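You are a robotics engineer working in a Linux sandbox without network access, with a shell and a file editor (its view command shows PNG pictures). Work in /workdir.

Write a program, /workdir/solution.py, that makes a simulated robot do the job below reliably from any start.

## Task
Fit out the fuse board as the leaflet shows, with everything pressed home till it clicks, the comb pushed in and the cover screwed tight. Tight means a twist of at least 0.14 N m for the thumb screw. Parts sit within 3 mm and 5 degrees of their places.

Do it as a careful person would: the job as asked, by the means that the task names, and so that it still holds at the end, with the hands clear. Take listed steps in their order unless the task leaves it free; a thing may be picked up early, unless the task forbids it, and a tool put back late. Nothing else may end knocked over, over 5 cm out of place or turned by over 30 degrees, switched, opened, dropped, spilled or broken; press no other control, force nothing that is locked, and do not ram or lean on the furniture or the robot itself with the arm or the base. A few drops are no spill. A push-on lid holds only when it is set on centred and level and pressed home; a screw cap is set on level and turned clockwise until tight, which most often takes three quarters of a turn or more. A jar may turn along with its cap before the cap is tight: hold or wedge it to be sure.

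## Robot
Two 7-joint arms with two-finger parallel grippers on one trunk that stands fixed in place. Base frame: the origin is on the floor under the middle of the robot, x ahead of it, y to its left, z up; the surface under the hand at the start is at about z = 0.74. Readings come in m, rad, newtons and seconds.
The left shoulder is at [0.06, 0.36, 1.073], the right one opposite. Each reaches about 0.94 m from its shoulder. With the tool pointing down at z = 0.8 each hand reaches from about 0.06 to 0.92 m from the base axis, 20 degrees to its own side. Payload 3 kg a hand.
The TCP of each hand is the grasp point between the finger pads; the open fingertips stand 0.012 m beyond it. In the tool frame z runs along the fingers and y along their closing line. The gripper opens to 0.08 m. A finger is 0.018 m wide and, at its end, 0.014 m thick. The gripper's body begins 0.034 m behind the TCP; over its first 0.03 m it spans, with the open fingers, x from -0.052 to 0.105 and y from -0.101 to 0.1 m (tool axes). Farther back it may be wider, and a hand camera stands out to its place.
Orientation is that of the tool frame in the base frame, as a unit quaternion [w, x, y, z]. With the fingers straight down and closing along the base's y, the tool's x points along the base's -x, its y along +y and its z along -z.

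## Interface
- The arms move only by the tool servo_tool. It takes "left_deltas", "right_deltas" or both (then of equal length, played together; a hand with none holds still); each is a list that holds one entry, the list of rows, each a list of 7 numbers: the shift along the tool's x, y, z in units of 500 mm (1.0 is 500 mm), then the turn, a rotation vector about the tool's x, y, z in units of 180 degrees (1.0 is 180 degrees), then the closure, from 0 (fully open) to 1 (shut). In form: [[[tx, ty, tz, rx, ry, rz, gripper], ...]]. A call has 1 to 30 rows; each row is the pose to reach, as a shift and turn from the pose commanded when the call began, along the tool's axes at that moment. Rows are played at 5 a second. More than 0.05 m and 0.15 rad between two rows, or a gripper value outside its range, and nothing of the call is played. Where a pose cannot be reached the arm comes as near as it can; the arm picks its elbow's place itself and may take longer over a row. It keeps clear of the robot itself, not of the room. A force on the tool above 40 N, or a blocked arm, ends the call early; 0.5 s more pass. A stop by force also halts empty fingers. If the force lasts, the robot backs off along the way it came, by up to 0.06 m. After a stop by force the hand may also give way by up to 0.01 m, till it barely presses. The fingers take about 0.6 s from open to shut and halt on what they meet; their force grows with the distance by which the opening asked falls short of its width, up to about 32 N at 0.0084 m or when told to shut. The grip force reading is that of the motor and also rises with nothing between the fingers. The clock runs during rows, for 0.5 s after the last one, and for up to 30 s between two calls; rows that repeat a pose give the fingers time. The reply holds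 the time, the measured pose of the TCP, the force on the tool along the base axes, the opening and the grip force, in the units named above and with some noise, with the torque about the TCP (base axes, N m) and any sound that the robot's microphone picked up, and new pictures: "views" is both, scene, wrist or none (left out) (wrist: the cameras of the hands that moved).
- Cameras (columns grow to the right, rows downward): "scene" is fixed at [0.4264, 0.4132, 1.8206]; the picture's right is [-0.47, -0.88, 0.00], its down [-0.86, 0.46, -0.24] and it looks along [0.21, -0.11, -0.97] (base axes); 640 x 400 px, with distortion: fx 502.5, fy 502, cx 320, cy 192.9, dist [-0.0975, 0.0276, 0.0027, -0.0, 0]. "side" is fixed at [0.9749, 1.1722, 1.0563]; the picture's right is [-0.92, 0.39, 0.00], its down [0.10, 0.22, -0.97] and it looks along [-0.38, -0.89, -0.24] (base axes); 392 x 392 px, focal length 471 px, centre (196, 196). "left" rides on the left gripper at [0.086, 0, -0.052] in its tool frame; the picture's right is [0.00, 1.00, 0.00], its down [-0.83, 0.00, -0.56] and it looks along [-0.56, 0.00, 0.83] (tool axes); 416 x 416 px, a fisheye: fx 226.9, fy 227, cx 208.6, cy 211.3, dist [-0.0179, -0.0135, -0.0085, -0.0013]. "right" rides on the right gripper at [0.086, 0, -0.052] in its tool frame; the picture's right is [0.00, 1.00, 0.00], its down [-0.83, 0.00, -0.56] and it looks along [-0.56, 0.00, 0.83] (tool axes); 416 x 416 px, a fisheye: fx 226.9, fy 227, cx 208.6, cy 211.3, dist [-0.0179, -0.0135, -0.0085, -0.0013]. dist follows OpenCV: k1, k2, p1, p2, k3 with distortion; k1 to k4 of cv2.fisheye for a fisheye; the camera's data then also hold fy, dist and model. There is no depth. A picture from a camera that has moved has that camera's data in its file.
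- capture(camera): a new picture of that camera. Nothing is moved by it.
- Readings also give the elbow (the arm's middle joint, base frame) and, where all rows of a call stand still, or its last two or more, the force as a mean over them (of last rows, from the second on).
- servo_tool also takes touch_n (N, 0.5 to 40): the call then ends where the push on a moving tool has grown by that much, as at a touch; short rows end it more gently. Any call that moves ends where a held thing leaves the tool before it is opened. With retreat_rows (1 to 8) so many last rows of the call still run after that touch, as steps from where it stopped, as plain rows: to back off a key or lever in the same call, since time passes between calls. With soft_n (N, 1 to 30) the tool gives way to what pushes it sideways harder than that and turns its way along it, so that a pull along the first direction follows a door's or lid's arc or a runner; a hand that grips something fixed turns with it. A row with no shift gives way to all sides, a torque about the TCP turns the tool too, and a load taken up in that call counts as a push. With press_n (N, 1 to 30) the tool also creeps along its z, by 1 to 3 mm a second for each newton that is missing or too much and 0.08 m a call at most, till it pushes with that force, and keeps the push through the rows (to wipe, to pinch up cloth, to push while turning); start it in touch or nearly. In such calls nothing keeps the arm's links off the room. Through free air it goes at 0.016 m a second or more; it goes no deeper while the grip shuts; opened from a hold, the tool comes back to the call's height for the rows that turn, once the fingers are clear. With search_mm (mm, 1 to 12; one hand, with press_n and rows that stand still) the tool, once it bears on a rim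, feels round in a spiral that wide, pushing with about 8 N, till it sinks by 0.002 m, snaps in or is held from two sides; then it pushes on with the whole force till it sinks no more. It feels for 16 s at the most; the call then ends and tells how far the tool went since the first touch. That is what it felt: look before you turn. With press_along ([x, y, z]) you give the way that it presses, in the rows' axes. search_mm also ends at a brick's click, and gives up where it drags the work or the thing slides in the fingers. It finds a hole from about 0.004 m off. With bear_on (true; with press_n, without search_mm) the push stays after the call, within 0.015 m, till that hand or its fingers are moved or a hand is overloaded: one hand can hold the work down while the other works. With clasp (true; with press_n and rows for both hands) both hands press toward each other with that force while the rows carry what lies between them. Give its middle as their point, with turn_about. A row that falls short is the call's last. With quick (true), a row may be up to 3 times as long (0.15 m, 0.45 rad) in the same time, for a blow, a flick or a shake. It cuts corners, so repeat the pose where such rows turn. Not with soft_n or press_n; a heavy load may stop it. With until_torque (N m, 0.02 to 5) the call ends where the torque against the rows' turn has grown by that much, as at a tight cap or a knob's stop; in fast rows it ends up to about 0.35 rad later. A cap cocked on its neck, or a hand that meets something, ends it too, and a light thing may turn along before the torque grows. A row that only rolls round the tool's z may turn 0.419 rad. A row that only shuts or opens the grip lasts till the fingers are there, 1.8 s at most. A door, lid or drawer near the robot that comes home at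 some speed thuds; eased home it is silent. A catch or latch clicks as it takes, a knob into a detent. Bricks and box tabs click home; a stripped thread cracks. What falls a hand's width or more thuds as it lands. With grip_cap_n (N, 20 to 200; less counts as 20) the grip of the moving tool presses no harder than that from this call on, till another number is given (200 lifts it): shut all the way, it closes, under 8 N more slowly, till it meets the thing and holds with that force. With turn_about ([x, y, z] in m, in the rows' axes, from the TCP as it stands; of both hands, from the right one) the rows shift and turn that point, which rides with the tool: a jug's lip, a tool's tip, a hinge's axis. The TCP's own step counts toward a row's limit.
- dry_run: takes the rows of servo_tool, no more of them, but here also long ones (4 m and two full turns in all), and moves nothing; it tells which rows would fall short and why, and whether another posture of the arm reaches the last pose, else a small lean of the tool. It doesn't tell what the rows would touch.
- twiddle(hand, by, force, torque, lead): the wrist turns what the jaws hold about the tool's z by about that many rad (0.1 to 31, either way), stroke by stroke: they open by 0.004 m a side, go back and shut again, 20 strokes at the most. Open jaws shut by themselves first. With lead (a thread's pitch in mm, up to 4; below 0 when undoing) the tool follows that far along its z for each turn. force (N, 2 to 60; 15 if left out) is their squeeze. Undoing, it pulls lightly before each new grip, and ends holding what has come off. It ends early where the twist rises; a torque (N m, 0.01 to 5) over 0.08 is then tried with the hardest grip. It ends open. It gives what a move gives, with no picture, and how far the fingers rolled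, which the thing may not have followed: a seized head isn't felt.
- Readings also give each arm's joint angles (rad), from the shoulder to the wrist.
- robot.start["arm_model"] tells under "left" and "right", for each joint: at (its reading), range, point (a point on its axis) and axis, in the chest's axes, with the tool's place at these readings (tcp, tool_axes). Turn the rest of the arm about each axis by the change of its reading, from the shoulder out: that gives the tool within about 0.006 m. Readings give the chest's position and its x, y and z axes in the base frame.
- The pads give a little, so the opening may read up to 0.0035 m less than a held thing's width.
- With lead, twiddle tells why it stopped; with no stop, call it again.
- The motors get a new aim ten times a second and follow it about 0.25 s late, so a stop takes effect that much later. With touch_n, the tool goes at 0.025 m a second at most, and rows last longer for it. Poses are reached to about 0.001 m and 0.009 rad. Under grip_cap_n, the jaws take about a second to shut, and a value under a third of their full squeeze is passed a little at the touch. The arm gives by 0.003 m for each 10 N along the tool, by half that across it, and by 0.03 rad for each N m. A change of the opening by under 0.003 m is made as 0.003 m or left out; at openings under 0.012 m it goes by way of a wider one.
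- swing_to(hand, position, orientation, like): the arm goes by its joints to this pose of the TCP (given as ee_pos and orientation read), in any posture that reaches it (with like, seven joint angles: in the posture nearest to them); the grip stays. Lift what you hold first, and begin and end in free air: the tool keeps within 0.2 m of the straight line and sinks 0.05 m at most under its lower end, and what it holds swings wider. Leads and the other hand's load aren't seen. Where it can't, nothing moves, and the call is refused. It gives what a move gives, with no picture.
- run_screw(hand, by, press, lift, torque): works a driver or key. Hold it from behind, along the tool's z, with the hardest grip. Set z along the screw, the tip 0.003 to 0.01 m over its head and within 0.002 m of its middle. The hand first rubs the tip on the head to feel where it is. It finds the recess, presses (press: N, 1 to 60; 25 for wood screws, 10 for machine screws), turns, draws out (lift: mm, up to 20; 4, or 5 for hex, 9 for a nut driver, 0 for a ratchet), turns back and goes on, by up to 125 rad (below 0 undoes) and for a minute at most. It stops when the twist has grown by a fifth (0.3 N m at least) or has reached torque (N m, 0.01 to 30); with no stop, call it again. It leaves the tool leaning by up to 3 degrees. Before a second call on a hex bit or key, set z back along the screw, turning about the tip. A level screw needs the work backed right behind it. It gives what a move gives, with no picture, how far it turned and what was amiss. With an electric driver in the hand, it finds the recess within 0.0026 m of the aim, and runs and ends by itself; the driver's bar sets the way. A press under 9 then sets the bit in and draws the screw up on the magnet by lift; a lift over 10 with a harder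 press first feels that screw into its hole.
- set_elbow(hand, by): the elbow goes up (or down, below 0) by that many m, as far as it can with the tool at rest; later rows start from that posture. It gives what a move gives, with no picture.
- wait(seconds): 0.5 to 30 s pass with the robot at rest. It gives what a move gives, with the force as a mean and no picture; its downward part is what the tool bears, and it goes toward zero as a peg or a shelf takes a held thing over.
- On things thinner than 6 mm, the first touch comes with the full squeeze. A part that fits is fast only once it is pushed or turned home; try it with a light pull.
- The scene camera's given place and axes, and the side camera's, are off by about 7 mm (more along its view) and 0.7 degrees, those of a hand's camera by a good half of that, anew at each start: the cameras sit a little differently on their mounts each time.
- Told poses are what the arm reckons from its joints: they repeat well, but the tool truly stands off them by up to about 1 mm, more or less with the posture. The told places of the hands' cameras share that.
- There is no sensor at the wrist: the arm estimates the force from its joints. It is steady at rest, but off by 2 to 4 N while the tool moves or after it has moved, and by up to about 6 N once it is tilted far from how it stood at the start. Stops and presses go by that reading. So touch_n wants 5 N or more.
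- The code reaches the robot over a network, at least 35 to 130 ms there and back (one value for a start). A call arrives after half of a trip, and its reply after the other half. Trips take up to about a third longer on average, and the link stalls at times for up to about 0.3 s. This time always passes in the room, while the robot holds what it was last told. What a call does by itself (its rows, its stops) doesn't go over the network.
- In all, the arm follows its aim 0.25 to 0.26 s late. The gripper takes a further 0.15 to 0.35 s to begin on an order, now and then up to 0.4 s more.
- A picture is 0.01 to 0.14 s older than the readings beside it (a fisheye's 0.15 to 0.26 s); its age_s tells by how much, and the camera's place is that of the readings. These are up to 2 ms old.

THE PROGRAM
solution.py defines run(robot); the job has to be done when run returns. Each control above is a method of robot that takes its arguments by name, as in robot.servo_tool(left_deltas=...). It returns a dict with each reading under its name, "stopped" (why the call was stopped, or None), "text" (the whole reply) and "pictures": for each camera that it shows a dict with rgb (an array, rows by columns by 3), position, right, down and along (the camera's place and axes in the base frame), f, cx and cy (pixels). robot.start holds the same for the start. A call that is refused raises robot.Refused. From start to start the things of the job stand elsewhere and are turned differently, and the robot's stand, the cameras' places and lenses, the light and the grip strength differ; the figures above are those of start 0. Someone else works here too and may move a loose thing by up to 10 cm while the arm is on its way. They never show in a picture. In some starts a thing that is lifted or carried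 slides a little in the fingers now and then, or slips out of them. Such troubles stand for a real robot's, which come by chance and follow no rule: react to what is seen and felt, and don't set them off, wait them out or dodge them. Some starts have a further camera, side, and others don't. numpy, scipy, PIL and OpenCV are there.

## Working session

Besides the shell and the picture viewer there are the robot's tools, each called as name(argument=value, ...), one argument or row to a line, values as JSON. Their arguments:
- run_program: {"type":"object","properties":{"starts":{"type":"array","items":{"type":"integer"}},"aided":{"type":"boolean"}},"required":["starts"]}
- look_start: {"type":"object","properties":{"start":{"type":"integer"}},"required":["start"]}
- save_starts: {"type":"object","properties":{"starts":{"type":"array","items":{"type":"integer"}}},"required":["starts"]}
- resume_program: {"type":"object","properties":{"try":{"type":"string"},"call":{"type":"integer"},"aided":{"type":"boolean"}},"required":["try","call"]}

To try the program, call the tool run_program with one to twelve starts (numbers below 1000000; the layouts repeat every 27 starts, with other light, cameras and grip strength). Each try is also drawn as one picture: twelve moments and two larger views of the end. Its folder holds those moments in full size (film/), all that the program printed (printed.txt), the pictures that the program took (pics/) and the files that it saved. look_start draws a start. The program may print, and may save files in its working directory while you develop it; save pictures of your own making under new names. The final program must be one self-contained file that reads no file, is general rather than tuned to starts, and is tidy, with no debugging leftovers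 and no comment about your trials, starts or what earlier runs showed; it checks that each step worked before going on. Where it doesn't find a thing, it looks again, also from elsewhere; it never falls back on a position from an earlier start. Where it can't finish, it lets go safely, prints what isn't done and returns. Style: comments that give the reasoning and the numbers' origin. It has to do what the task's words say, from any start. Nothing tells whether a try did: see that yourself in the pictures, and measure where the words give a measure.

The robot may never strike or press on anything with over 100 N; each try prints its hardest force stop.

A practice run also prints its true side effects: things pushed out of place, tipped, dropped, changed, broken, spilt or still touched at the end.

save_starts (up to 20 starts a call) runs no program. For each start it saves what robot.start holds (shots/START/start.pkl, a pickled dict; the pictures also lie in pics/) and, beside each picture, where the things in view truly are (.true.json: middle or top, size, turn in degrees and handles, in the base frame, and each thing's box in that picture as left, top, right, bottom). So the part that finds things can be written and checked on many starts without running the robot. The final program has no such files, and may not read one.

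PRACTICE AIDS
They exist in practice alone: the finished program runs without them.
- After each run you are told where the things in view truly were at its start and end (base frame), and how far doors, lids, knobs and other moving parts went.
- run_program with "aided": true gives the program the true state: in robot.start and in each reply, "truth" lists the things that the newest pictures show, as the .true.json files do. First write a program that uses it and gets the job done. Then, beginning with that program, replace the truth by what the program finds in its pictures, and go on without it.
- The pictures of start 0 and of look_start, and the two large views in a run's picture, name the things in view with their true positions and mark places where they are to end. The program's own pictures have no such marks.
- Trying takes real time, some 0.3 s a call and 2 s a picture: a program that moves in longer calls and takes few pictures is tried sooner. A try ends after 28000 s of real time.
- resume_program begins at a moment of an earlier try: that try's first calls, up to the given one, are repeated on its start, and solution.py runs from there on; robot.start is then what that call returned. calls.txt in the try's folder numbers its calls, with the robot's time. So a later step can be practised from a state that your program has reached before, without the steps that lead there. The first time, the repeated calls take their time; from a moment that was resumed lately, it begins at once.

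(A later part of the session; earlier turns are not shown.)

run_program(
  starts=[55,56,57,58,59,60,61,62,63,64,65,66],
)

```text
start 55: the program ran to its end; ended at 2091 s after 667 calls; force stops 0; side effects: none; picture: runs/043_start55/film.png
truly, at the start (base frame, m): fuse board box middle [0.697, 0.218, 0.771], turned -133.0 degrees; comb busbar middle [0.549, 0.28, 0.748], turned -129.0 degrees; cable entry plate middle [0.507, 0.377, 0.753], turned -141.0 degrees; cable entry plate middle [0.575, 0.388, 0.753], turned -141.0 degrees; fuse board cover middle [0.921, 0.432, 0.763], turned -137.0 degrees; red main switch middle [0.562, -0.013, 0.778], turned -157.0 degrees; blue residual current switch middle [0.615, 0.045, 0.778], turned -134.0 degrees; yellow twenty-five amp breaker middle [0.408, 0.072, 0.778], turned -144.0 degrees; blue twenty amp breaker middle [0.53, 0.162, 0.778], turned -134.0 degrees; grey sixteen amp breaker middle [0.386, -0.01, 0.778], turned -153.0 degrees; grey sixteen amp breaker middle [0.458, 0.161, 0.778], turned -119.0 degrees; red ten amp breaker middle [0.444, 0.094, 0.778], turned -135.0 degrees; green six amp breaker middle [0.484, -0.036, 0.778], turned -138.0 degrees; blue neutral bar middle [0.468, 0.287, 0.752], turned -140.0 degrees; green earth bar middle [0.321, 0.1, 0.752], turned -160.0 degrees; blanking plug middle [0.66, 0.397, 0.748], turned -160.0 degrees
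truly, at the end (base frame, m): fuse board box middle [0.686, 0.24, 0.771], turned -136.0 degrees; comb busbar middle [0.652, 0.264, 0.774], turned -136.0 degrees; cable entry plate middle [0.716, 0.138, 0.761], turned -136.0 degrees; cable entry plate middle [0.787, 0.208, 0.761], turned 44.0 degrees; fuse board cover middle [0.686, 0.241, 0.797], turned -136.0 degrees; red main switch middle [0.749, 0.303, 0.785], turned -135.0 degrees; blue residual current switch middle [0.724, 0.278, 0.785], turned -135.0 degrees; yellow twenty-five amp breaker middle [0.705, 0.259, 0.785], turned -135.0 degrees; blue twenty amp breaker middle [0.692, 0.247, 0.785], turned -136.0 degrees; grey sixteen amp breaker middle [0.667, 0.222, 0.785], turned -135.0 degrees; grey sixteen amp breaker middle [0.68, 0.234, 0.785], turned -135.0 degrees; red ten amp breaker middle [0.654, 0.209, 0.785], turned -135.0 degrees; green six amp breaker middle [0.641, 0.197, 0.785], turned -136.0 degrees; blue neutral bar middle [0.769, 0.23, 0.756], turned 45.0 degrees; green earth bar middle [0.695, 0.157, 0.756], turned 44.0 degrees; blanking plug middle [0.616, 0.172, 0.808], turned 44.0 degrees
Setback: the part has slipped out of the fingers
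Setback: the part has slipped out of the fingers
Setback: the left entry plate has slid in the fingers
Setback: the part has slipped out of the fingers
Setback: the part has slipped out of the fingers
Setback: the part has slipped out of the fingers
The fuse board is fitted out.

start 56: the program ran to its end; ended at 1794 s after 577 calls; force stops 1, the hardest at 40 N; side effects: none; picture: runs/043_start56/film.png
truly, at the start (base frame, m): fuse board box middle [0.702, 0.245, 0.771], turned -147.0 degrees; comb busbar middle [0.552, 0.341, 0.748], turned -115.0 degrees; cable entry plate middle [0.599, 0.478, 0.753], turned -134.0 degrees; cable entry plate middle [0.66, 0.425, 0.753], turned -134.0 degrees; fuse board cover middle [0.927, 0.495, 0.763], turned -134.0 degrees; red main switch middle [0.567, -0.027, 0.778], turned -141.0 degrees; blue residual current switch middle [0.611, 0.059, 0.778], turned -159.0 degrees; yellow twenty-five amp breaker middle [0.399, 0.071, 0.778], turned -136.0 degrees; blue twenty amp breaker middle [0.51, 0.177, 0.778], turned -145.0 degrees; grey sixteen amp breaker middle [0.361, 0.016, 0.778], turned -136.0 degrees; grey sixteen amp breaker middle [0.486, 0.123, 0.778], turned -129.0 degrees; red ten amp breaker middle [0.435, 0.09, 0.778], turned -140.0 degrees; green six amp breaker middle [0.46, -0.074, 0.778], turned -160.0 degrees; blue neutral bar middle [0.427, 0.248, 0.752], turned -143.0 degrees; green earth bar middle [0.309, 0.172, 0.752], turned -142.0 degrees; blanking plug middle [0.659, 0.499, 0.748], turned -135.0 degrees
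truly, at the end (base frame, m): fuse board box middle [0.682, 0.264, 0.771], turned -147.0 degrees; comb busbar middle [0.653, 0.294, 0.774], turned -147.0 degrees; cable entry plate middle [0.69, 0.158, 0.761], turned 33.0 degrees; cable entry plate middle [0.775, 0.212, 0.761], turned -147.0 degrees; fuse board cover middle [0.682, 0.264, 0.797], turned -147.0 degrees; red main switch middle [0.757, 0.312, 0.785], turned -147.0 degrees; blue residual current switch middle [0.727, 0.293, 0.785], turned -147.0 degrees; yellow twenty-five amp breaker middle [0.704, 0.279, 0.785], turned -147.0 degrees; blue twenty amp breaker middle [0.689, 0.269, 0.785], turned -147.0 degrees; grey sixteen amp breaker middle [0.659, 0.25, 0.785], turned -147.0 degrees; grey sixteen amp breaker middle [0.674, 0.26, 0.785], turned -147.0 degrees; red ten amp breaker middle [0.644, 0.24, 0.785], turned -147.0 degrees; green six amp breaker middle [0.629, 0.231, 0.785], turned -147.0 degrees; blue neutral bar middle [0.761, 0.237, 0.756], turned -148.0 degrees; green earth bar middle [0.674, 0.181, 0.756], turned -148.0 degrees; blanking plug middle [0.614, 0.221, 0.808], turned -148.0 degrees
Setback: the part has slipped out of the fingers
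Setback: the part has slipped out of the fingers
The fuse board is fitted out.

start 57: the program ran to its end; ended at 1684 s after 528 calls; force stops 0; side effects: none; picture: runs/043_start57/film.png
truly, at the start (base frame, m): fuse board box middle [0.728, 0.247, 0.771], turned -135.0 degrees; comb busbar middle [0.56, 0.296, 0.748], turned -150.0 degrees; cable entry plate middle [0.559, 0.411, 0.753], turned -158.0 degrees; cable entry plate middle [0.638, 0.414, 0.753], turned -143.0 degrees; fuse board cover middle [0.928, 0.475, 0.763], turned -134.0 degrees; red main switch middle [0.568, 0.044, 0.778], turned -157.0 degrees; blue residual current switch middle [0.612, 0.101, 0.778], turned -143.0 degrees; yellow twenty-five amp breaker middle [0.401, 0.086, 0.778], turned -140.0 degrees; blue twenty amp breaker middle [0.503, 0.195, 0.778], turned -158.0 degrees; grey sixteen amp breaker middle [0.442, -0.054, 0.778], turned -127.0 degrees; grey sixteen amp breaker middle [0.488, 0.125, 0.778], turned -128.0 degrees; red ten amp breaker middle [0.431, 0.118, 0.778], turned -132.0 degrees; green six amp breaker middle [0.476, 0.003, 0.778], turned -166.0 degrees; blue neutral bar middle [0.434, 0.235, 0.752], turned -153.0 degrees; green earth bar middle [0.319, 0.151, 0.752], turned -113.0 degrees; blanking plug middle [0.667, 0.502, 0.748], turned -128.0 degrees
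truly, at the end (base frame, m): fuse board box middle [0.687, 0.255, 0.771], turned -136.0 degrees; comb busbar middle [0.654, 0.279, 0.774], turned -136.0 degrees; cable entry plate middle [0.788, 0.222, 0.761], turned 44.0 degrees; cable entry plate middle [0.716, 0.153, 0.761], turned -136.0 degrees; fuse board cover middle [0.687, 0.255, 0.797], turned -136.0 degrees; red main switch middle [0.751, 0.316, 0.785], turned -136.0 degrees; blue residual current switch middle [0.726, 0.292, 0.785], turned -136.0 degrees; yellow twenty-five amp breaker middle [0.707, 0.273, 0.785], turned -136.0 degrees; blue twenty amp breaker middle [0.694, 0.261, 0.785], turned -136.0 degrees; grey sixteen amp breaker middle [0.681, 0.249, 0.785], turned -136.0 degrees; grey sixteen amp breaker middle [0.668, 0.236, 0.785], turned -136.0 degrees; red ten amp breaker middle [0.655, 0.224, 0.785], turned -136.0 degrees; green six amp breaker middle [0.642, 0.212, 0.785], turned -136.0 degrees; blue neutral bar middle [0.771, 0.243, 0.756], turned -136.0 degrees; green earth bar middle [0.696, 0.171, 0.756], turned 44.0 degrees; blanking plug middle [0.629, 0.199, 0.808], turned 44.0 degrees
The fuse board is fitted out.

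start 58: the program ran to its end; ended at 1658 s after 552 calls; force stops 0; side effects: none; picture: runs/043_start58/film.png
truly, at the start (base frame, m): fuse board box middle [0.707, 0.226, 0.771], turned -137.0 degrees; comb busbar middle [0.532, 0.334, 0.748], turned -140.0 degrees; cable entry plate middle [0.588, 0.318, 0.753], turned -114.0 degrees; cable entry plate middle [0.667, 0.383, 0.753], turned -104.0 degrees; fuse board cover middle [0.949, 0.456, 0.763], turned -134.0 degrees; red main switch middle [0.568, -0.023, 0.778], turned -170.0 degrees; blue residual current switch middle [0.614, 0.048, 0.778], turned -135.0 degrees; yellow twenty-five amp breaker middle [0.398, 0.079, 0.778], turned -142.0 degrees; blue twenty amp breaker middle [0.525, 0.16, 0.778], turned -135.0 degrees; grey sixteen amp breaker middle [0.431, -0.052, 0.778], turned -153.0 degrees; grey sixteen amp breaker middle [0.51, 0.121, 0.778], turned -136.0 degrees; red ten amp breaker middle [0.457, 0.098, 0.778], turned -114.0 degrees; green six amp breaker middle [0.477, -0.025, 0.778], turned -135.0 degrees; blue neutral bar middle [0.453, 0.337, 0.752], turned -134.0 degrees; green earth bar middle [0.366, 0.235, 0.752], turned -128.0 degrees; blanking plug middle [0.794, 0.5, 0.748], turned -136.0 degrees
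truly, at the end (base frame, m): fuse board box middle [0.686, 0.241, 0.771], turned -137.0 degrees; comb busbar middle [0.654, 0.265, 0.774], turned -138.0 degrees; cable entry plate middle [0.712, 0.138, 0.761], turned -137.0 degrees; cable entry plate middle [0.787, 0.206, 0.761], turned -137.0 degrees; fuse board cover middle [0.686, 0.24, 0.797], turned -137.0 degrees; red main switch middle [0.752, 0.301, 0.785], turned -137.0 degrees; blue residual current switch middle [0.726, 0.277, 0.785], turned -137.0 degrees; yellow twenty-five amp breaker middle [0.706, 0.259, 0.785], turned -137.0 degrees; blue twenty amp breaker middle [0.693, 0.247, 0.785], turned -137.0 degrees; grey sixteen amp breaker middle [0.667, 0.223, 0.785], turned -137.0 degrees; grey sixteen amp breaker middle [0.68, 0.235, 0.785], turned -137.0 degrees; red ten amp breaker middle [0.653, 0.211, 0.785], turned -137.0 degrees; green six amp breaker middle [0.64, 0.199, 0.785], turned -137.0 degrees; blue neutral bar middle [0.769, 0.227, 0.756], turned 43.0 degrees; green earth bar middle [0.693, 0.157, 0.756], turned 42.0 degrees; blanking plug middle [0.614, 0.174, 0.808], turned 43.0 degrees
Setback: the grey breaker 8 has slid in the fingers
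Setback: the part has slipped out of the fingers
Setback: the blanking plug 11 has slid in the fingers
Setback: the part has slipped out of the fingers
The fuse board is fitted out.

start 59: the program ran to its end; ended at 1669 s after 508 calls; force stops 0; side effects: none; picture: runs/043_start59/film.png
truly, at the start (base frame, m): fuse board box middle [0.694, 0.239, 0.771], turned -134.0 degrees; comb busbar middle [0.53, 0.277, 0.748], turned -140.0 degrees; cable entry plate middle [0.568, 0.455, 0.753], turned -138.0 degrees; cable entry plate middle [0.578, 0.384, 0.753], turned -141.0 degrees; fuse board cover middle [0.922, 0.465, 0.763], turned -119.0 degrees; red main switch middle [0.604, -0.055, 0.778], turned -153.0 degrees; blue residual current switch middle [0.581, 0.101, 0.778], turned -127.0 degrees; yellow twenty-five amp breaker middle [0.533, 0.05, 0.778], turned -144.0 degrees; blue twenty amp breaker middle [0.491, 0.188, 0.778], turned -137.0 degrees; grey sixteen amp breaker middle [0.398, 0.081, 0.778], turned -129.0 degrees; grey sixteen amp breaker middle [0.457, 0.149, 0.778], turned -136.0 degrees; red ten amp breaker middle [0.421, 0.12, 0.778], turned -142.0 degrees; green six amp breaker middle [0.528, -0.102, 0.778], turned -122.0 degrees; blue neutral bar middle [0.446, 0.321, 0.752], turned -140.0 degrees; green earth bar middle [0.315, 0.187, 0.752], turned -144.0 degrees; blanking plug middle [0.688, 0.473, 0.748], turned -155.0 degrees
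truly, at the end (base frame, m): fuse board box middle [0.698, 0.236, 0.771], turned -135.0 degrees; comb busbar middle [0.663, 0.258, 0.774], turned -135.0 degrees; cable entry plate middle [0.799, 0.205, 0.761], turned -135.0 degrees; cable entry plate middle [0.728, 0.134, 0.761], turned -135.0 degrees; fuse board cover middle [0.698, 0.236, 0.797], turned -135.0 degrees; red main switch middle [0.761, 0.299, 0.785], turned -135.0 degrees; blue residual current switch middle [0.735, 0.274, 0.785], turned -135.0 degrees; yellow twenty-five amp breaker middle [0.716, 0.255, 0.785], turned -135.0 degrees; blue twenty amp breaker middle [0.704, 0.242, 0.785], turned -135.0 degrees; grey sixteen amp breaker middle [0.691, 0.23, 0.785], turned -136.0 degrees; grey sixteen amp breaker middle [0.679, 0.217, 0.785], turned -135.0 degrees; red ten amp breaker middle [0.666, 0.205, 0.785], turned -135.0 degrees; green six amp breaker middle [0.653, 0.192, 0.785], turned -135.0 degrees; blue neutral bar middle [0.781, 0.226, 0.756], turned 45.0 degrees; green earth bar middle [0.707, 0.152, 0.756], turned 45.0 degrees; blanking plug middle [0.628, 0.167, 0.808], turned 44.0 degrees
The fuse board is fitted out.

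start 60: the program ran to its end; ended at 1733 s after 560 calls; force stops 1, the hardest at 40 N; side effects: none; picture: runs/043_start60/film.png
truly, at the start (base frame, m): fuse board box middle [0.702, 0.26, 0.771], turned -140.0 degrees; comb busbar middle [0.532, 0.333, 0.748], turned -130.0 degrees; cable entry plate middle [0.628, 0.495, 0.753], turned -122.0 degrees; cable entry plate middle [0.648, 0.437, 0.753], turned -109.0 degrees; fuse board cover middle [0.902, 0.488, 0.763], turned -135.0 degrees; red main switch middle [0.541, 0.026, 0.778], turned -113.0 degrees; blue residual current switch middle [0.597, 0.074, 0.778], turned -124.0 degrees; yellow twenty-five amp breaker middle [0.402, 0.085, 0.778], turned -133.0 degrees; blue twenty amp breaker middle [0.517, 0.193, 0.778], turned -120.0 degrees; grey sixteen amp breaker middle [0.362, -0.006, 0.778], turned -104.0 degrees; grey sixteen amp breaker middle [0.481, 0.14, 0.778], turned -135.0 degrees; red ten amp breaker middle [0.442, 0.121, 0.778], turned -139.0 degrees; green six amp breaker middle [0.53, -0.051, 0.778], turned -130.0 degrees; blue neutral bar middle [0.43, 0.306, 0.752], turned -134.0 degrees; green earth bar middle [0.291, 0.149, 0.752], turned -115.0 degrees; blanking plug middle [0.689, 0.477, 0.748], turned -135.0 degrees
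truly, at the end (base frame, m): fuse board box middle [0.681, 0.276, 0.771], turned -140.0 degrees; comb busbar middle [0.649, 0.302, 0.774], turned -140.0 degrees; cable entry plate middle [0.779, 0.237, 0.761], turned -140.0 degrees; cable entry plate middle [0.702, 0.173, 0.761], turned -140.0 degrees; fuse board cover middle [0.681, 0.276, 0.797], turned -140.0 degrees; red main switch middle [0.749, 0.333, 0.785], turned -140.0 degrees; blue residual current switch middle [0.722, 0.311, 0.785], turned -140.0 degrees; yellow twenty-five amp breaker middle [0.701, 0.293, 0.785], turned -140.0 degrees; blue twenty amp breaker middle [0.688, 0.282, 0.785], turned -140.0 degrees; grey sixteen amp breaker middle [0.66, 0.259, 0.785], turned -140.0 degrees; grey sixteen amp breaker middle [0.674, 0.271, 0.785], turned -140.0 degrees; red ten amp breaker middle [0.647, 0.248, 0.785], turned -140.0 degrees; green six amp breaker middle [0.633, 0.236, 0.785], turned -140.0 degrees; blue neutral bar middle [0.763, 0.259, 0.756], turned 40.0 degrees; green earth bar middle [0.683, 0.192, 0.756], turned 40.0 degrees; blanking plug middle [0.605, 0.214, 0.808], turned 40.0 degrees
Setback: the left entry plate has slid in the fingers
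Setback: the right entry plate has slid in the fingers
Setback: the cover did not go in
Setback: something is in the way of the cover
The fuse board is fitted out.

start 61: the program ran to its end; ended at 1739 s after 560 calls; force stops 2, the hardest at 40 N; side effects: none; picture: runs/043_start61/film.png
truly, at the start (base frame, m): fuse board box middle [0.695, 0.261, 0.771], turned -138.0 degrees; comb busbar middle [0.531, 0.303, 0.748], turned -139.0 degrees; cable entry plate middle [0.626, 0.44, 0.753], turned -147.0 degrees; cable entry plate middle [0.651, 0.403, 0.753], turned -135.0 degrees; fuse board cover middle [0.931, 0.49, 0.763], turned -133.0 degrees; red main switch middle [0.586, -0.042, 0.778], turned -121.0 degrees; blue residual current switch middle [0.594, 0.081, 0.778], turned -140.0 degrees; yellow twenty-five amp breaker middle [0.513, 0.032, 0.778], turned -109.0 degrees; blue twenty amp breaker middle [0.499, 0.187, 0.778], turned -131.0 degrees; grey sixteen amp breaker middle [0.391, 0.089, 0.778], turned -134.0 degrees; grey sixteen amp breaker middle [0.474, 0.159, 0.778], turned -135.0 degrees; red ten amp breaker middle [0.437, 0.122, 0.778], turned -139.0 degrees; green six amp breaker middle [0.503, -0.064, 0.778], turned -134.0 degrees; blue neutral bar middle [0.467, 0.312, 0.752], turned -145.0 degrees; green earth bar middle [0.334, 0.032, 0.752], turned -136.0 degrees; blanking plug middle [0.671, 0.49, 0.748], turned -127.0 degrees
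truly, at the end (base frame, m): fuse board box middle [0.688, 0.259, 0.771], turned -139.0 degrees; comb busbar middle [0.656, 0.285, 0.774], turned -139.0 degrees; cable entry plate middle [0.786, 0.221, 0.761], turned -139.0 degrees; cable entry plate middle [0.711, 0.156, 0.761], turned -139.0 degrees; fuse board cover middle [0.688, 0.26, 0.797], turned -139.0 degrees; red main switch middle [0.755, 0.317, 0.785], turned -139.0 degrees; blue residual current switch middle [0.728, 0.294, 0.785], turned -139.0 degrees; yellow twenty-five amp breaker middle [0.708, 0.277, 0.785], turned -139.0 degrees; blue twenty amp breaker middle [0.694, 0.265, 0.785], turned -139.0 degrees; grey sixteen amp breaker middle [0.668, 0.242, 0.785], turned -139.0 degrees; grey sixteen amp breaker middle [0.681, 0.253, 0.785], turned -139.0 degrees; red ten amp breaker middle [0.654, 0.23, 0.785], turned -139.0 degrees; green six amp breaker middle [0.641, 0.218, 0.785], turned -139.0 degrees; blue neutral bar middle [0.77, 0.243, 0.756], turned 41.0 degrees; green earth bar middle [0.692, 0.175, 0.756], turned 41.0 degrees; blanking plug middle [0.614, 0.196, 0.808], turned 41.0 degrees
Setback: the blanking plug 11 does not lie in the fingers as it should
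Setback: the blanking plug 11 has slid in the fingers
Setback: the thumb screw 4 did not go in
Setback: the thumb screw 4 did not go in
The fuse board is fitted out.

start 62: the program ran to its end; ended at 1844 s after 627 calls; force stops 0; side effects: none; picture: runs/043_start62/film.png
truly, at the start (base frame, m): fuse board box middle [0.684, 0.27, 0.771], turned -134.0 degrees; comb busbar middle [0.528, 0.327, 0.748], turned -148.0 degrees; cable entry plate middle [0.611, 0.434, 0.753], turned -138.0 degrees; cable entry plate middle [0.661, 0.419, 0.753], turned -143.0 degrees; fuse board cover middle [0.923, 0.486, 0.763], turned -146.0 degrees; red main switch middle [0.527, 0.046, 0.778], turned -146.0 degrees; blue residual current switch middle [0.591, 0.095, 0.778], turned -160.0 degrees; yellow twenty-five amp breaker middle [0.408, 0.067, 0.778], turned -130.0 degrees; blue twenty amp breaker middle [0.524, 0.182, 0.778], turned -151.0 degrees; grey sixteen amp breaker middle [0.371, 0.003, 0.778], turned -126.0 degrees; grey sixteen amp breaker middle [0.482, 0.158, 0.778], turned -136.0 degrees; red ten amp breaker middle [0.446, 0.118, 0.778], turned -148.0 degrees; green six amp breaker middle [0.509, -0.094, 0.778], turned -146.0 degrees; blue neutral bar middle [0.421, 0.208, 0.752], turned -126.0 degrees; green earth bar middle [0.345, 0.14, 0.752], turned -119.0 degrees; blanking plug middle [0.672, 0.502, 0.748], turned -157.0 degrees
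truly, at the end (base frame, m): fuse board box middle [0.659, 0.282, 0.771], turned -137.0 degrees; comb busbar middle [0.626, 0.306, 0.774], turned -137.0 degrees; cable entry plate middle [0.76, 0.248, 0.761], turned -137.0 degrees; cable entry plate middle [0.688, 0.18, 0.761], turned 43.0 degrees; fuse board cover middle [0.659, 0.283, 0.797], turned -137.0 degrees; red main switch middle [0.724, 0.343, 0.785], turned -136.0 degrees; blue residual current switch middle [0.698, 0.319, 0.785], turned -137.0 degrees; yellow twenty-five amp breaker middle [0.679, 0.301, 0.785], turned -137.0 degrees; blue twenty amp breaker middle [0.666, 0.288, 0.785], turned -137.0 degrees; grey sixteen amp breaker middle [0.653, 0.276, 0.785], turned -137.0 degrees; grey sixteen amp breaker middle [0.64, 0.264, 0.785], turned -137.0 degrees; red ten amp breaker middle [0.627, 0.252, 0.785], turned -137.0 degrees; green six amp breaker middle [0.614, 0.239, 0.785], turned -137.0 degrees; blue neutral bar middle [0.742, 0.27, 0.756], turned -137.0 degrees; green earth bar middle [0.667, 0.199, 0.756], turned 43.0 degrees; blanking plug middle [0.588, 0.216, 0.808], turned 43.0 degrees
Setback: the earth bar did not go home
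Setback: the comb did not come between the fingers
The fuse board is fitted out.

start 63: the program ran to its end; ended at 1595 s after 518 calls; force stops 0; side effects: none; picture: runs/043_start63/film.png
truly, at the start (base frame, m): fuse board box middle [0.72, 0.236, 0.771], turned -138.0 degrees; comb busbar middle [0.554, 0.331, 0.748], turned -124.0 degrees; cable entry plate middle [0.539, 0.392, 0.753], turned -136.0 degrees; cable entry plate middle [0.7, 0.409, 0.753], turned -139.0 degrees; fuse board cover middle [0.907, 0.455, 0.763], turned -135.0 degrees; red main switch middle [0.558, -0.022, 0.778], turned -148.0 degrees; blue residual current switch middle [0.6, 0.052, 0.778], turned -140.0 degrees; yellow twenty-five amp breaker middle [0.41, 0.074, 0.778], turned -143.0 degrees; blue twenty amp breaker middle [0.532, 0.181, 0.778], turned -136.0 degrees; grey sixteen amp breaker middle [0.333, 0.037, 0.778], turned -118.0 degrees; grey sixteen amp breaker middle [0.481, 0.138, 0.778], turned -132.0 degrees; red ten amp breaker middle [0.495, 0.059, 0.778], turned -138.0 degrees; green six amp breaker middle [0.517, -0.068, 0.778], turned -134.0 degrees; blue neutral bar middle [0.426, 0.311, 0.752], turned -139.0 degrees; green earth bar middle [0.356, 0.17, 0.752], turned -150.0 degrees; blanking plug middle [0.675, 0.463, 0.748], turned -116.0 degrees
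truly, at the end (base frame, m): fuse board box middle [0.691, 0.249, 0.771], turned -137.0 degrees; comb busbar middle [0.656, 0.272, 0.774], turned -137.0 degrees; cable entry plate middle [0.79, 0.214, 0.761], turned -137.0 degrees; cable entry plate middle [0.717, 0.146, 0.761], turned -137.0 degrees; fuse board cover middle [0.691, 0.249, 0.797], turned -137.0 degrees; red main switch middle [0.756, 0.309, 0.785], turned -137.0 degrees; blue residual current switch middle [0.73, 0.285, 0.785], turned -137.0 degrees; yellow twenty-five amp breaker middle [0.71, 0.267, 0.785], turned -137.0 degrees; blue twenty amp breaker middle [0.697, 0.255, 0.785], turned -137.0 degrees; grey sixteen amp breaker middle [0.671, 0.231, 0.785], turned -137.0 degrees; grey sixteen amp breaker middle [0.684, 0.243, 0.785], turned -137.0 degrees; red ten amp breaker middle [0.658, 0.219, 0.785], turned -138.0 degrees; green six amp breaker middle [0.645, 0.207, 0.785], turned -137.0 degrees; blue neutral bar middle [0.773, 0.236, 0.756], turned 43.0 degrees; green earth bar middle [0.697, 0.165, 0.756], turned 43.0 degrees; blanking plug middle [0.619, 0.183, 0.808], turned 43.0 degrees
The fuse board is fitted out.

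start 64: the program ran to its end; ended at 1653 s after 529 calls; force stops 0; side effects: none; picture: runs/043_start64/film.png
truly, at the start (base frame, m): fuse board box middle [0.706, 0.242, 0.771], turned -134.0 degrees; comb busbar middle [0.546, 0.262, 0.748], turned -134.0 degrees; cable entry plate middle [0.571, 0.408, 0.753], turned -144.0 degrees; cable entry plate middle [0.626, 0.352, 0.753], turned -127.0 degrees; fuse board cover middle [0.923, 0.471, 0.763], turned -127.0 degrees; red main switch middle [0.57, -0.012, 0.778], turned -156.0 degrees; blue residual current switch middle [0.582, 0.088, 0.778], turned -147.0 degrees; yellow twenty-five amp breaker middle [0.416, 0.063, 0.778], turned -129.0 degrees; blue twenty amp breaker middle [0.506, 0.168, 0.778], turned -132.0 degrees; grey sixteen amp breaker middle [0.426, -0.048, 0.778], turned -127.0 degrees; grey sixteen amp breaker middle [0.465, 0.15, 0.778], turned -143.0 degrees; red ten amp breaker middle [0.481, 0.06, 0.778], turned -136.0 degrees; green six amp breaker middle [0.531, -0.102, 0.778], turned -138.0 degrees; blue neutral bar middle [0.444, 0.28, 0.752], turned -118.0 degrees; green earth bar middle [0.362, 0.01, 0.752], turned -139.0 degrees; blanking plug middle [0.668, 0.476, 0.748], turned -137.0 degrees
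truly, at the end (base frame, m): fuse board box middle [0.688, 0.256, 0.771], turned -134.0 degrees; comb busbar middle [0.654, 0.279, 0.774], turned -134.0 degrees; cable entry plate middle [0.72, 0.154, 0.761], turned -134.0 degrees; cable entry plate middle [0.79, 0.226, 0.761], turned -134.0 degrees; fuse board cover middle [0.687, 0.256, 0.797], turned -134.0 degrees; red main switch middle [0.75, 0.32, 0.785], turned -134.0 degrees; blue residual current switch middle [0.725, 0.294, 0.785], turned -134.0 degrees; yellow twenty-five amp breaker middle [0.706, 0.275, 0.785], turned -134.0 degrees; blue twenty amp breaker middle [0.694, 0.262, 0.785], turned -134.0 degrees; grey sixteen amp breaker middle [0.669, 0.237, 0.785], turned -134.0 degrees; grey sixteen amp breaker middle [0.682, 0.25, 0.785], turned -134.0 degrees; red ten amp breaker middle [0.657, 0.224, 0.785], turned -134.0 degrees; green six amp breaker middle [0.644, 0.211, 0.785], turned -134.0 degrees; blue neutral bar middle [0.771, 0.247, 0.756], turned 46.0 degrees; green earth bar middle [0.699, 0.173, 0.756], turned 46.0 degrees; blanking plug middle [0.619, 0.186, 0.808], turned 46.0 degrees
The fuse board is fitted out.

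start 65: the program ran to its end; ended at 1695 s after 521 calls; force stops 0; side effects: none; picture: runs/043_start65/film.png
truly, at the start (base frame, m): fuse board box middle [0.702, 0.266, 0.771], turned -133.0 degrees; comb busbar middle [0.521, 0.312, 0.748], turned -127.0 degrees; cable entry plate middle [0.526, 0.415, 0.753], turned -136.0 degrees; cable entry plate middle [0.621, 0.41, 0.753], turned -135.0 degrees; fuse board cover middle [0.933, 0.451, 0.763], turned -129.0 degrees; red main switch middle [0.562, -0.015, 0.778], turned -171.0 degrees; blue residual current switch middle [0.598, 0.102, 0.778], turned -131.0 degrees; yellow twenty-five amp breaker middle [0.427, 0.072, 0.778], turned -130.0 degrees; blue twenty amp breaker middle [0.506, 0.185, 0.778], turned -139.0 degrees; grey sixteen amp breaker middle [0.349, 0.034, 0.778], turned -146.0 degrees; grey sixteen amp breaker middle [0.483, 0.141, 0.778], turned -130.0 degrees; red ten amp breaker middle [0.439, 0.124, 0.778], turned -131.0 degrees; green six amp breaker middle [0.437, -0.024, 0.778], turned -104.0 degrees; blue neutral bar middle [0.426, 0.301, 0.752], turned -148.0 degrees; green earth bar middle [0.423, 0.209, 0.752], turned -138.0 degrees; blanking plug middle [0.689, 0.478, 0.748], turned -129.0 degrees
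truly, at the end (base frame, m): fuse board box middle [0.699, 0.269, 0.771], turned -135.0 degrees; comb busbar middle [0.665, 0.291, 0.774], turned -135.0 degrees; cable entry plate middle [0.802, 0.239, 0.761], turned 45.0 degrees; cable entry plate middle [0.731, 0.167, 0.761], turned -135.0 degrees; fuse board cover middle [0.699, 0.269, 0.797], turned -135.0 degrees; red main switch middle [0.762, 0.332, 0.785], turned -134.0 degrees; blue residual current switch middle [0.737, 0.307, 0.785], turned -135.0 degrees; yellow twenty-five amp breaker middle [0.718, 0.288, 0.785], turned -135.0 degrees; blue twenty amp breaker middle [0.706, 0.275, 0.785], turned -135.0 degrees; grey sixteen amp breaker middle [0.693, 0.263, 0.785], turned -135.0 degrees; grey sixteen amp breaker middle [0.681, 0.25, 0.785], turned -134.0 degrees; red ten amp breaker middle [0.668, 0.237, 0.785], turned -135.0 degrees; green six amp breaker middle [0.655, 0.225, 0.785], turned -135.0 degrees; blue neutral bar middle [0.783, 0.259, 0.756], turned 45.0 degrees; green earth bar middle [0.71, 0.186, 0.756], turned -135.0 degrees; blanking plug middle [0.63, 0.2, 0.808], turned 44.0 degrees
The fuse board is fitted out.

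start 66: the program ran to its end; ended at 1704 s after 555 calls; force stops 0; side effects: none; picture: runs/043_start66/film.png
truly, at the start (base frame, m): fuse board box middle [0.698, 0.256, 0.771], turned -138.0 degrees; comb busbar middle [0.553, 0.304, 0.748], turned -137.0 degrees; cable entry plate middle [0.63, 0.496, 0.753], turned -133.0 degrees; cable entry plate middle [0.634, 0.419, 0.753], turned -120.0 degrees; fuse board cover middle [0.93, 0.479, 0.763], turned -129.0 degrees; red main switch middle [0.518, 0.003, 0.778], turned -143.0 degrees; blue residual current switch middle [0.58, 0.072, 0.778], turned -131.0 degrees; yellow twenty-five amp breaker middle [0.426, 0.069, 0.778], turned -122.0 degrees; blue twenty amp breaker middle [0.509, 0.175, 0.778], turned -141.0 degrees; grey sixteen amp breaker middle [0.363, -0.013, 0.778], turned -113.0 degrees; grey sixteen amp breaker middle [0.468, 0.155, 0.778], turned -143.0 degrees; red ten amp breaker middle [0.448, 0.109, 0.778], turned -135.0 degrees; green six amp breaker middle [0.461, -0.055, 0.778], turned -142.0 degrees; blue neutral bar middle [0.453, 0.282, 0.752], turned -141.0 degrees; green earth bar middle [0.327, 0.195, 0.752], turned -151.0 degrees; blanking plug middle [0.675, 0.469, 0.748], turned -141.0 degrees
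truly, at the end (base frame, m): fuse board box middle [0.681, 0.264, 0.771], turned -138.0 degrees; comb busbar middle [0.648, 0.289, 0.774], turned -138.0 degrees; cable entry plate middle [0.78, 0.228, 0.761], turned -138.0 degrees; cable entry plate middle [0.706, 0.161, 0.761], turned -138.0 degrees; fuse board cover middle [0.681, 0.264, 0.797], turned -138.0 degrees; red main switch middle [0.748, 0.323, 0.785], turned -138.0 degrees; blue residual current switch middle [0.721, 0.3, 0.785], turned -138.0 degrees; yellow twenty-five amp breaker middle [0.701, 0.282, 0.785], turned -138.0 degrees; blue twenty amp breaker middle [0.688, 0.27, 0.785], turned -138.0 degrees; grey sixteen amp breaker middle [0.674, 0.258, 0.785], turned -138.0 degrees; grey sixteen amp breaker middle [0.661, 0.247, 0.785], turned -138.0 degrees; red ten amp breaker middle [0.648, 0.235, 0.785], turned -138.0 degrees; green six amp breaker middle [0.635, 0.223, 0.785], turned -138.0 degrees; blue neutral bar middle [0.764, 0.249, 0.756], turned 41.0 degrees; green earth bar middle [0.686, 0.18, 0.756], turned -138.0 degrees; blanking plug middle [0.608, 0.199, 0.808], turned 42.0 degrees
Setback: the earth bar is not where it was
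Setback: the blanking plug 12 did not go in
Setback: the thumb screw 4 has slid in the fingers
The fuse board is fitted out.
```

View /workdir/runs/043_start55/film.png

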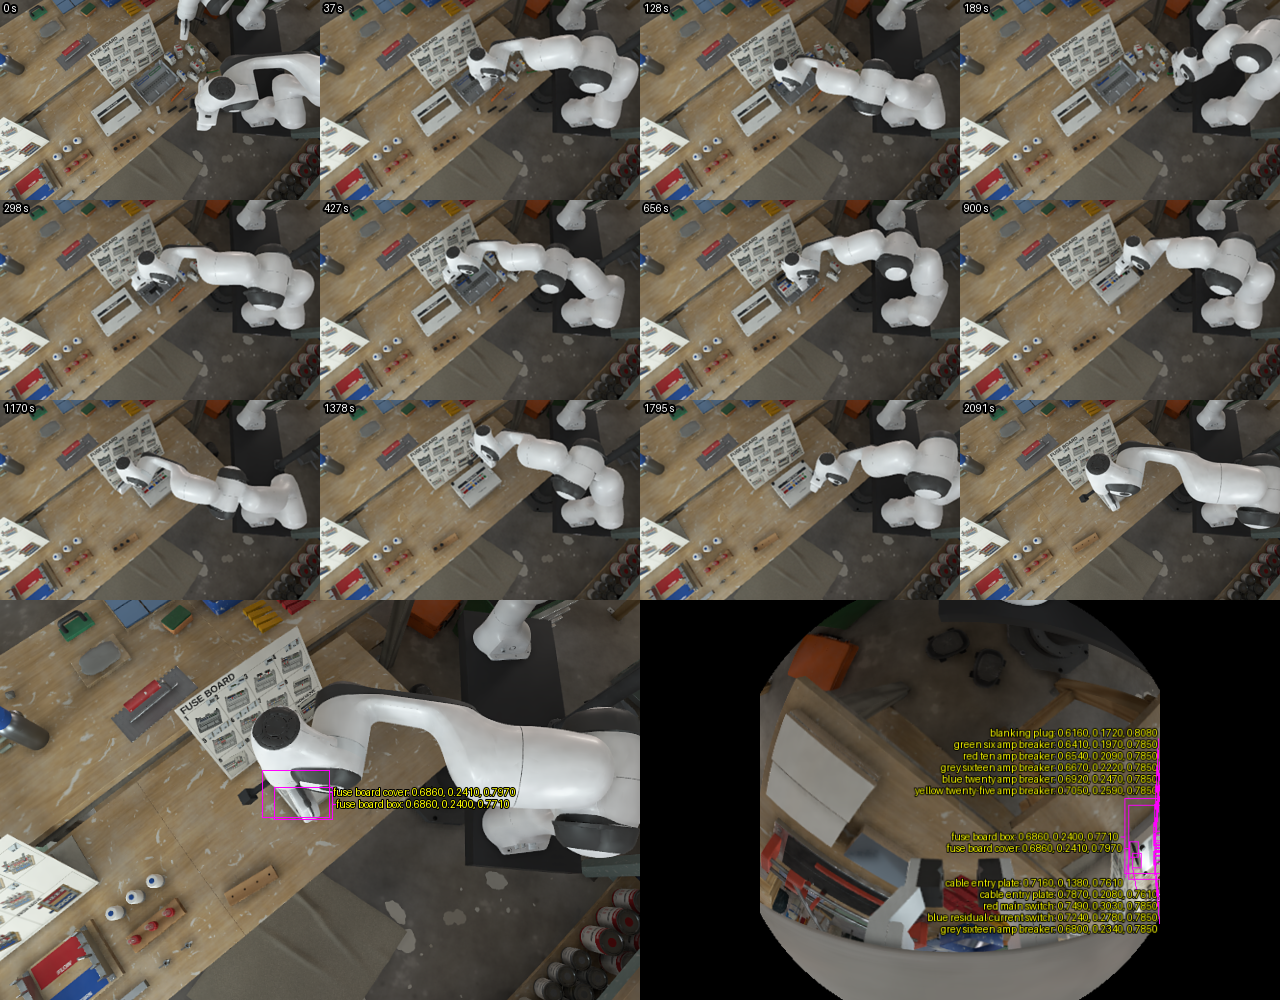

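```bash
cd /workdir; python - <<'E'
import glob,cv2,numpy as np
ims=[]
for s in range(55,67):
    fs=sorted(glob.glob(f'runs/043_start{s}/pics/*_left.png'),key=lambda x:int(x.split('/')[-1].split('_')[0]))
    im=cv2.imread(fs[-1])[::-1,::-1].copy()
    cv2.putText(im,f'{s} {fs[-1].split("/")[-1]}',(5,18),0,0.6,(0,255,255),2)
    ims.append(im)
cv2.imwrite('/tmp/v.png',np.vstack([np.hstack(ims[i:i+4]) for i in (0,4,8)]))
E
```

```text
(no output)
```

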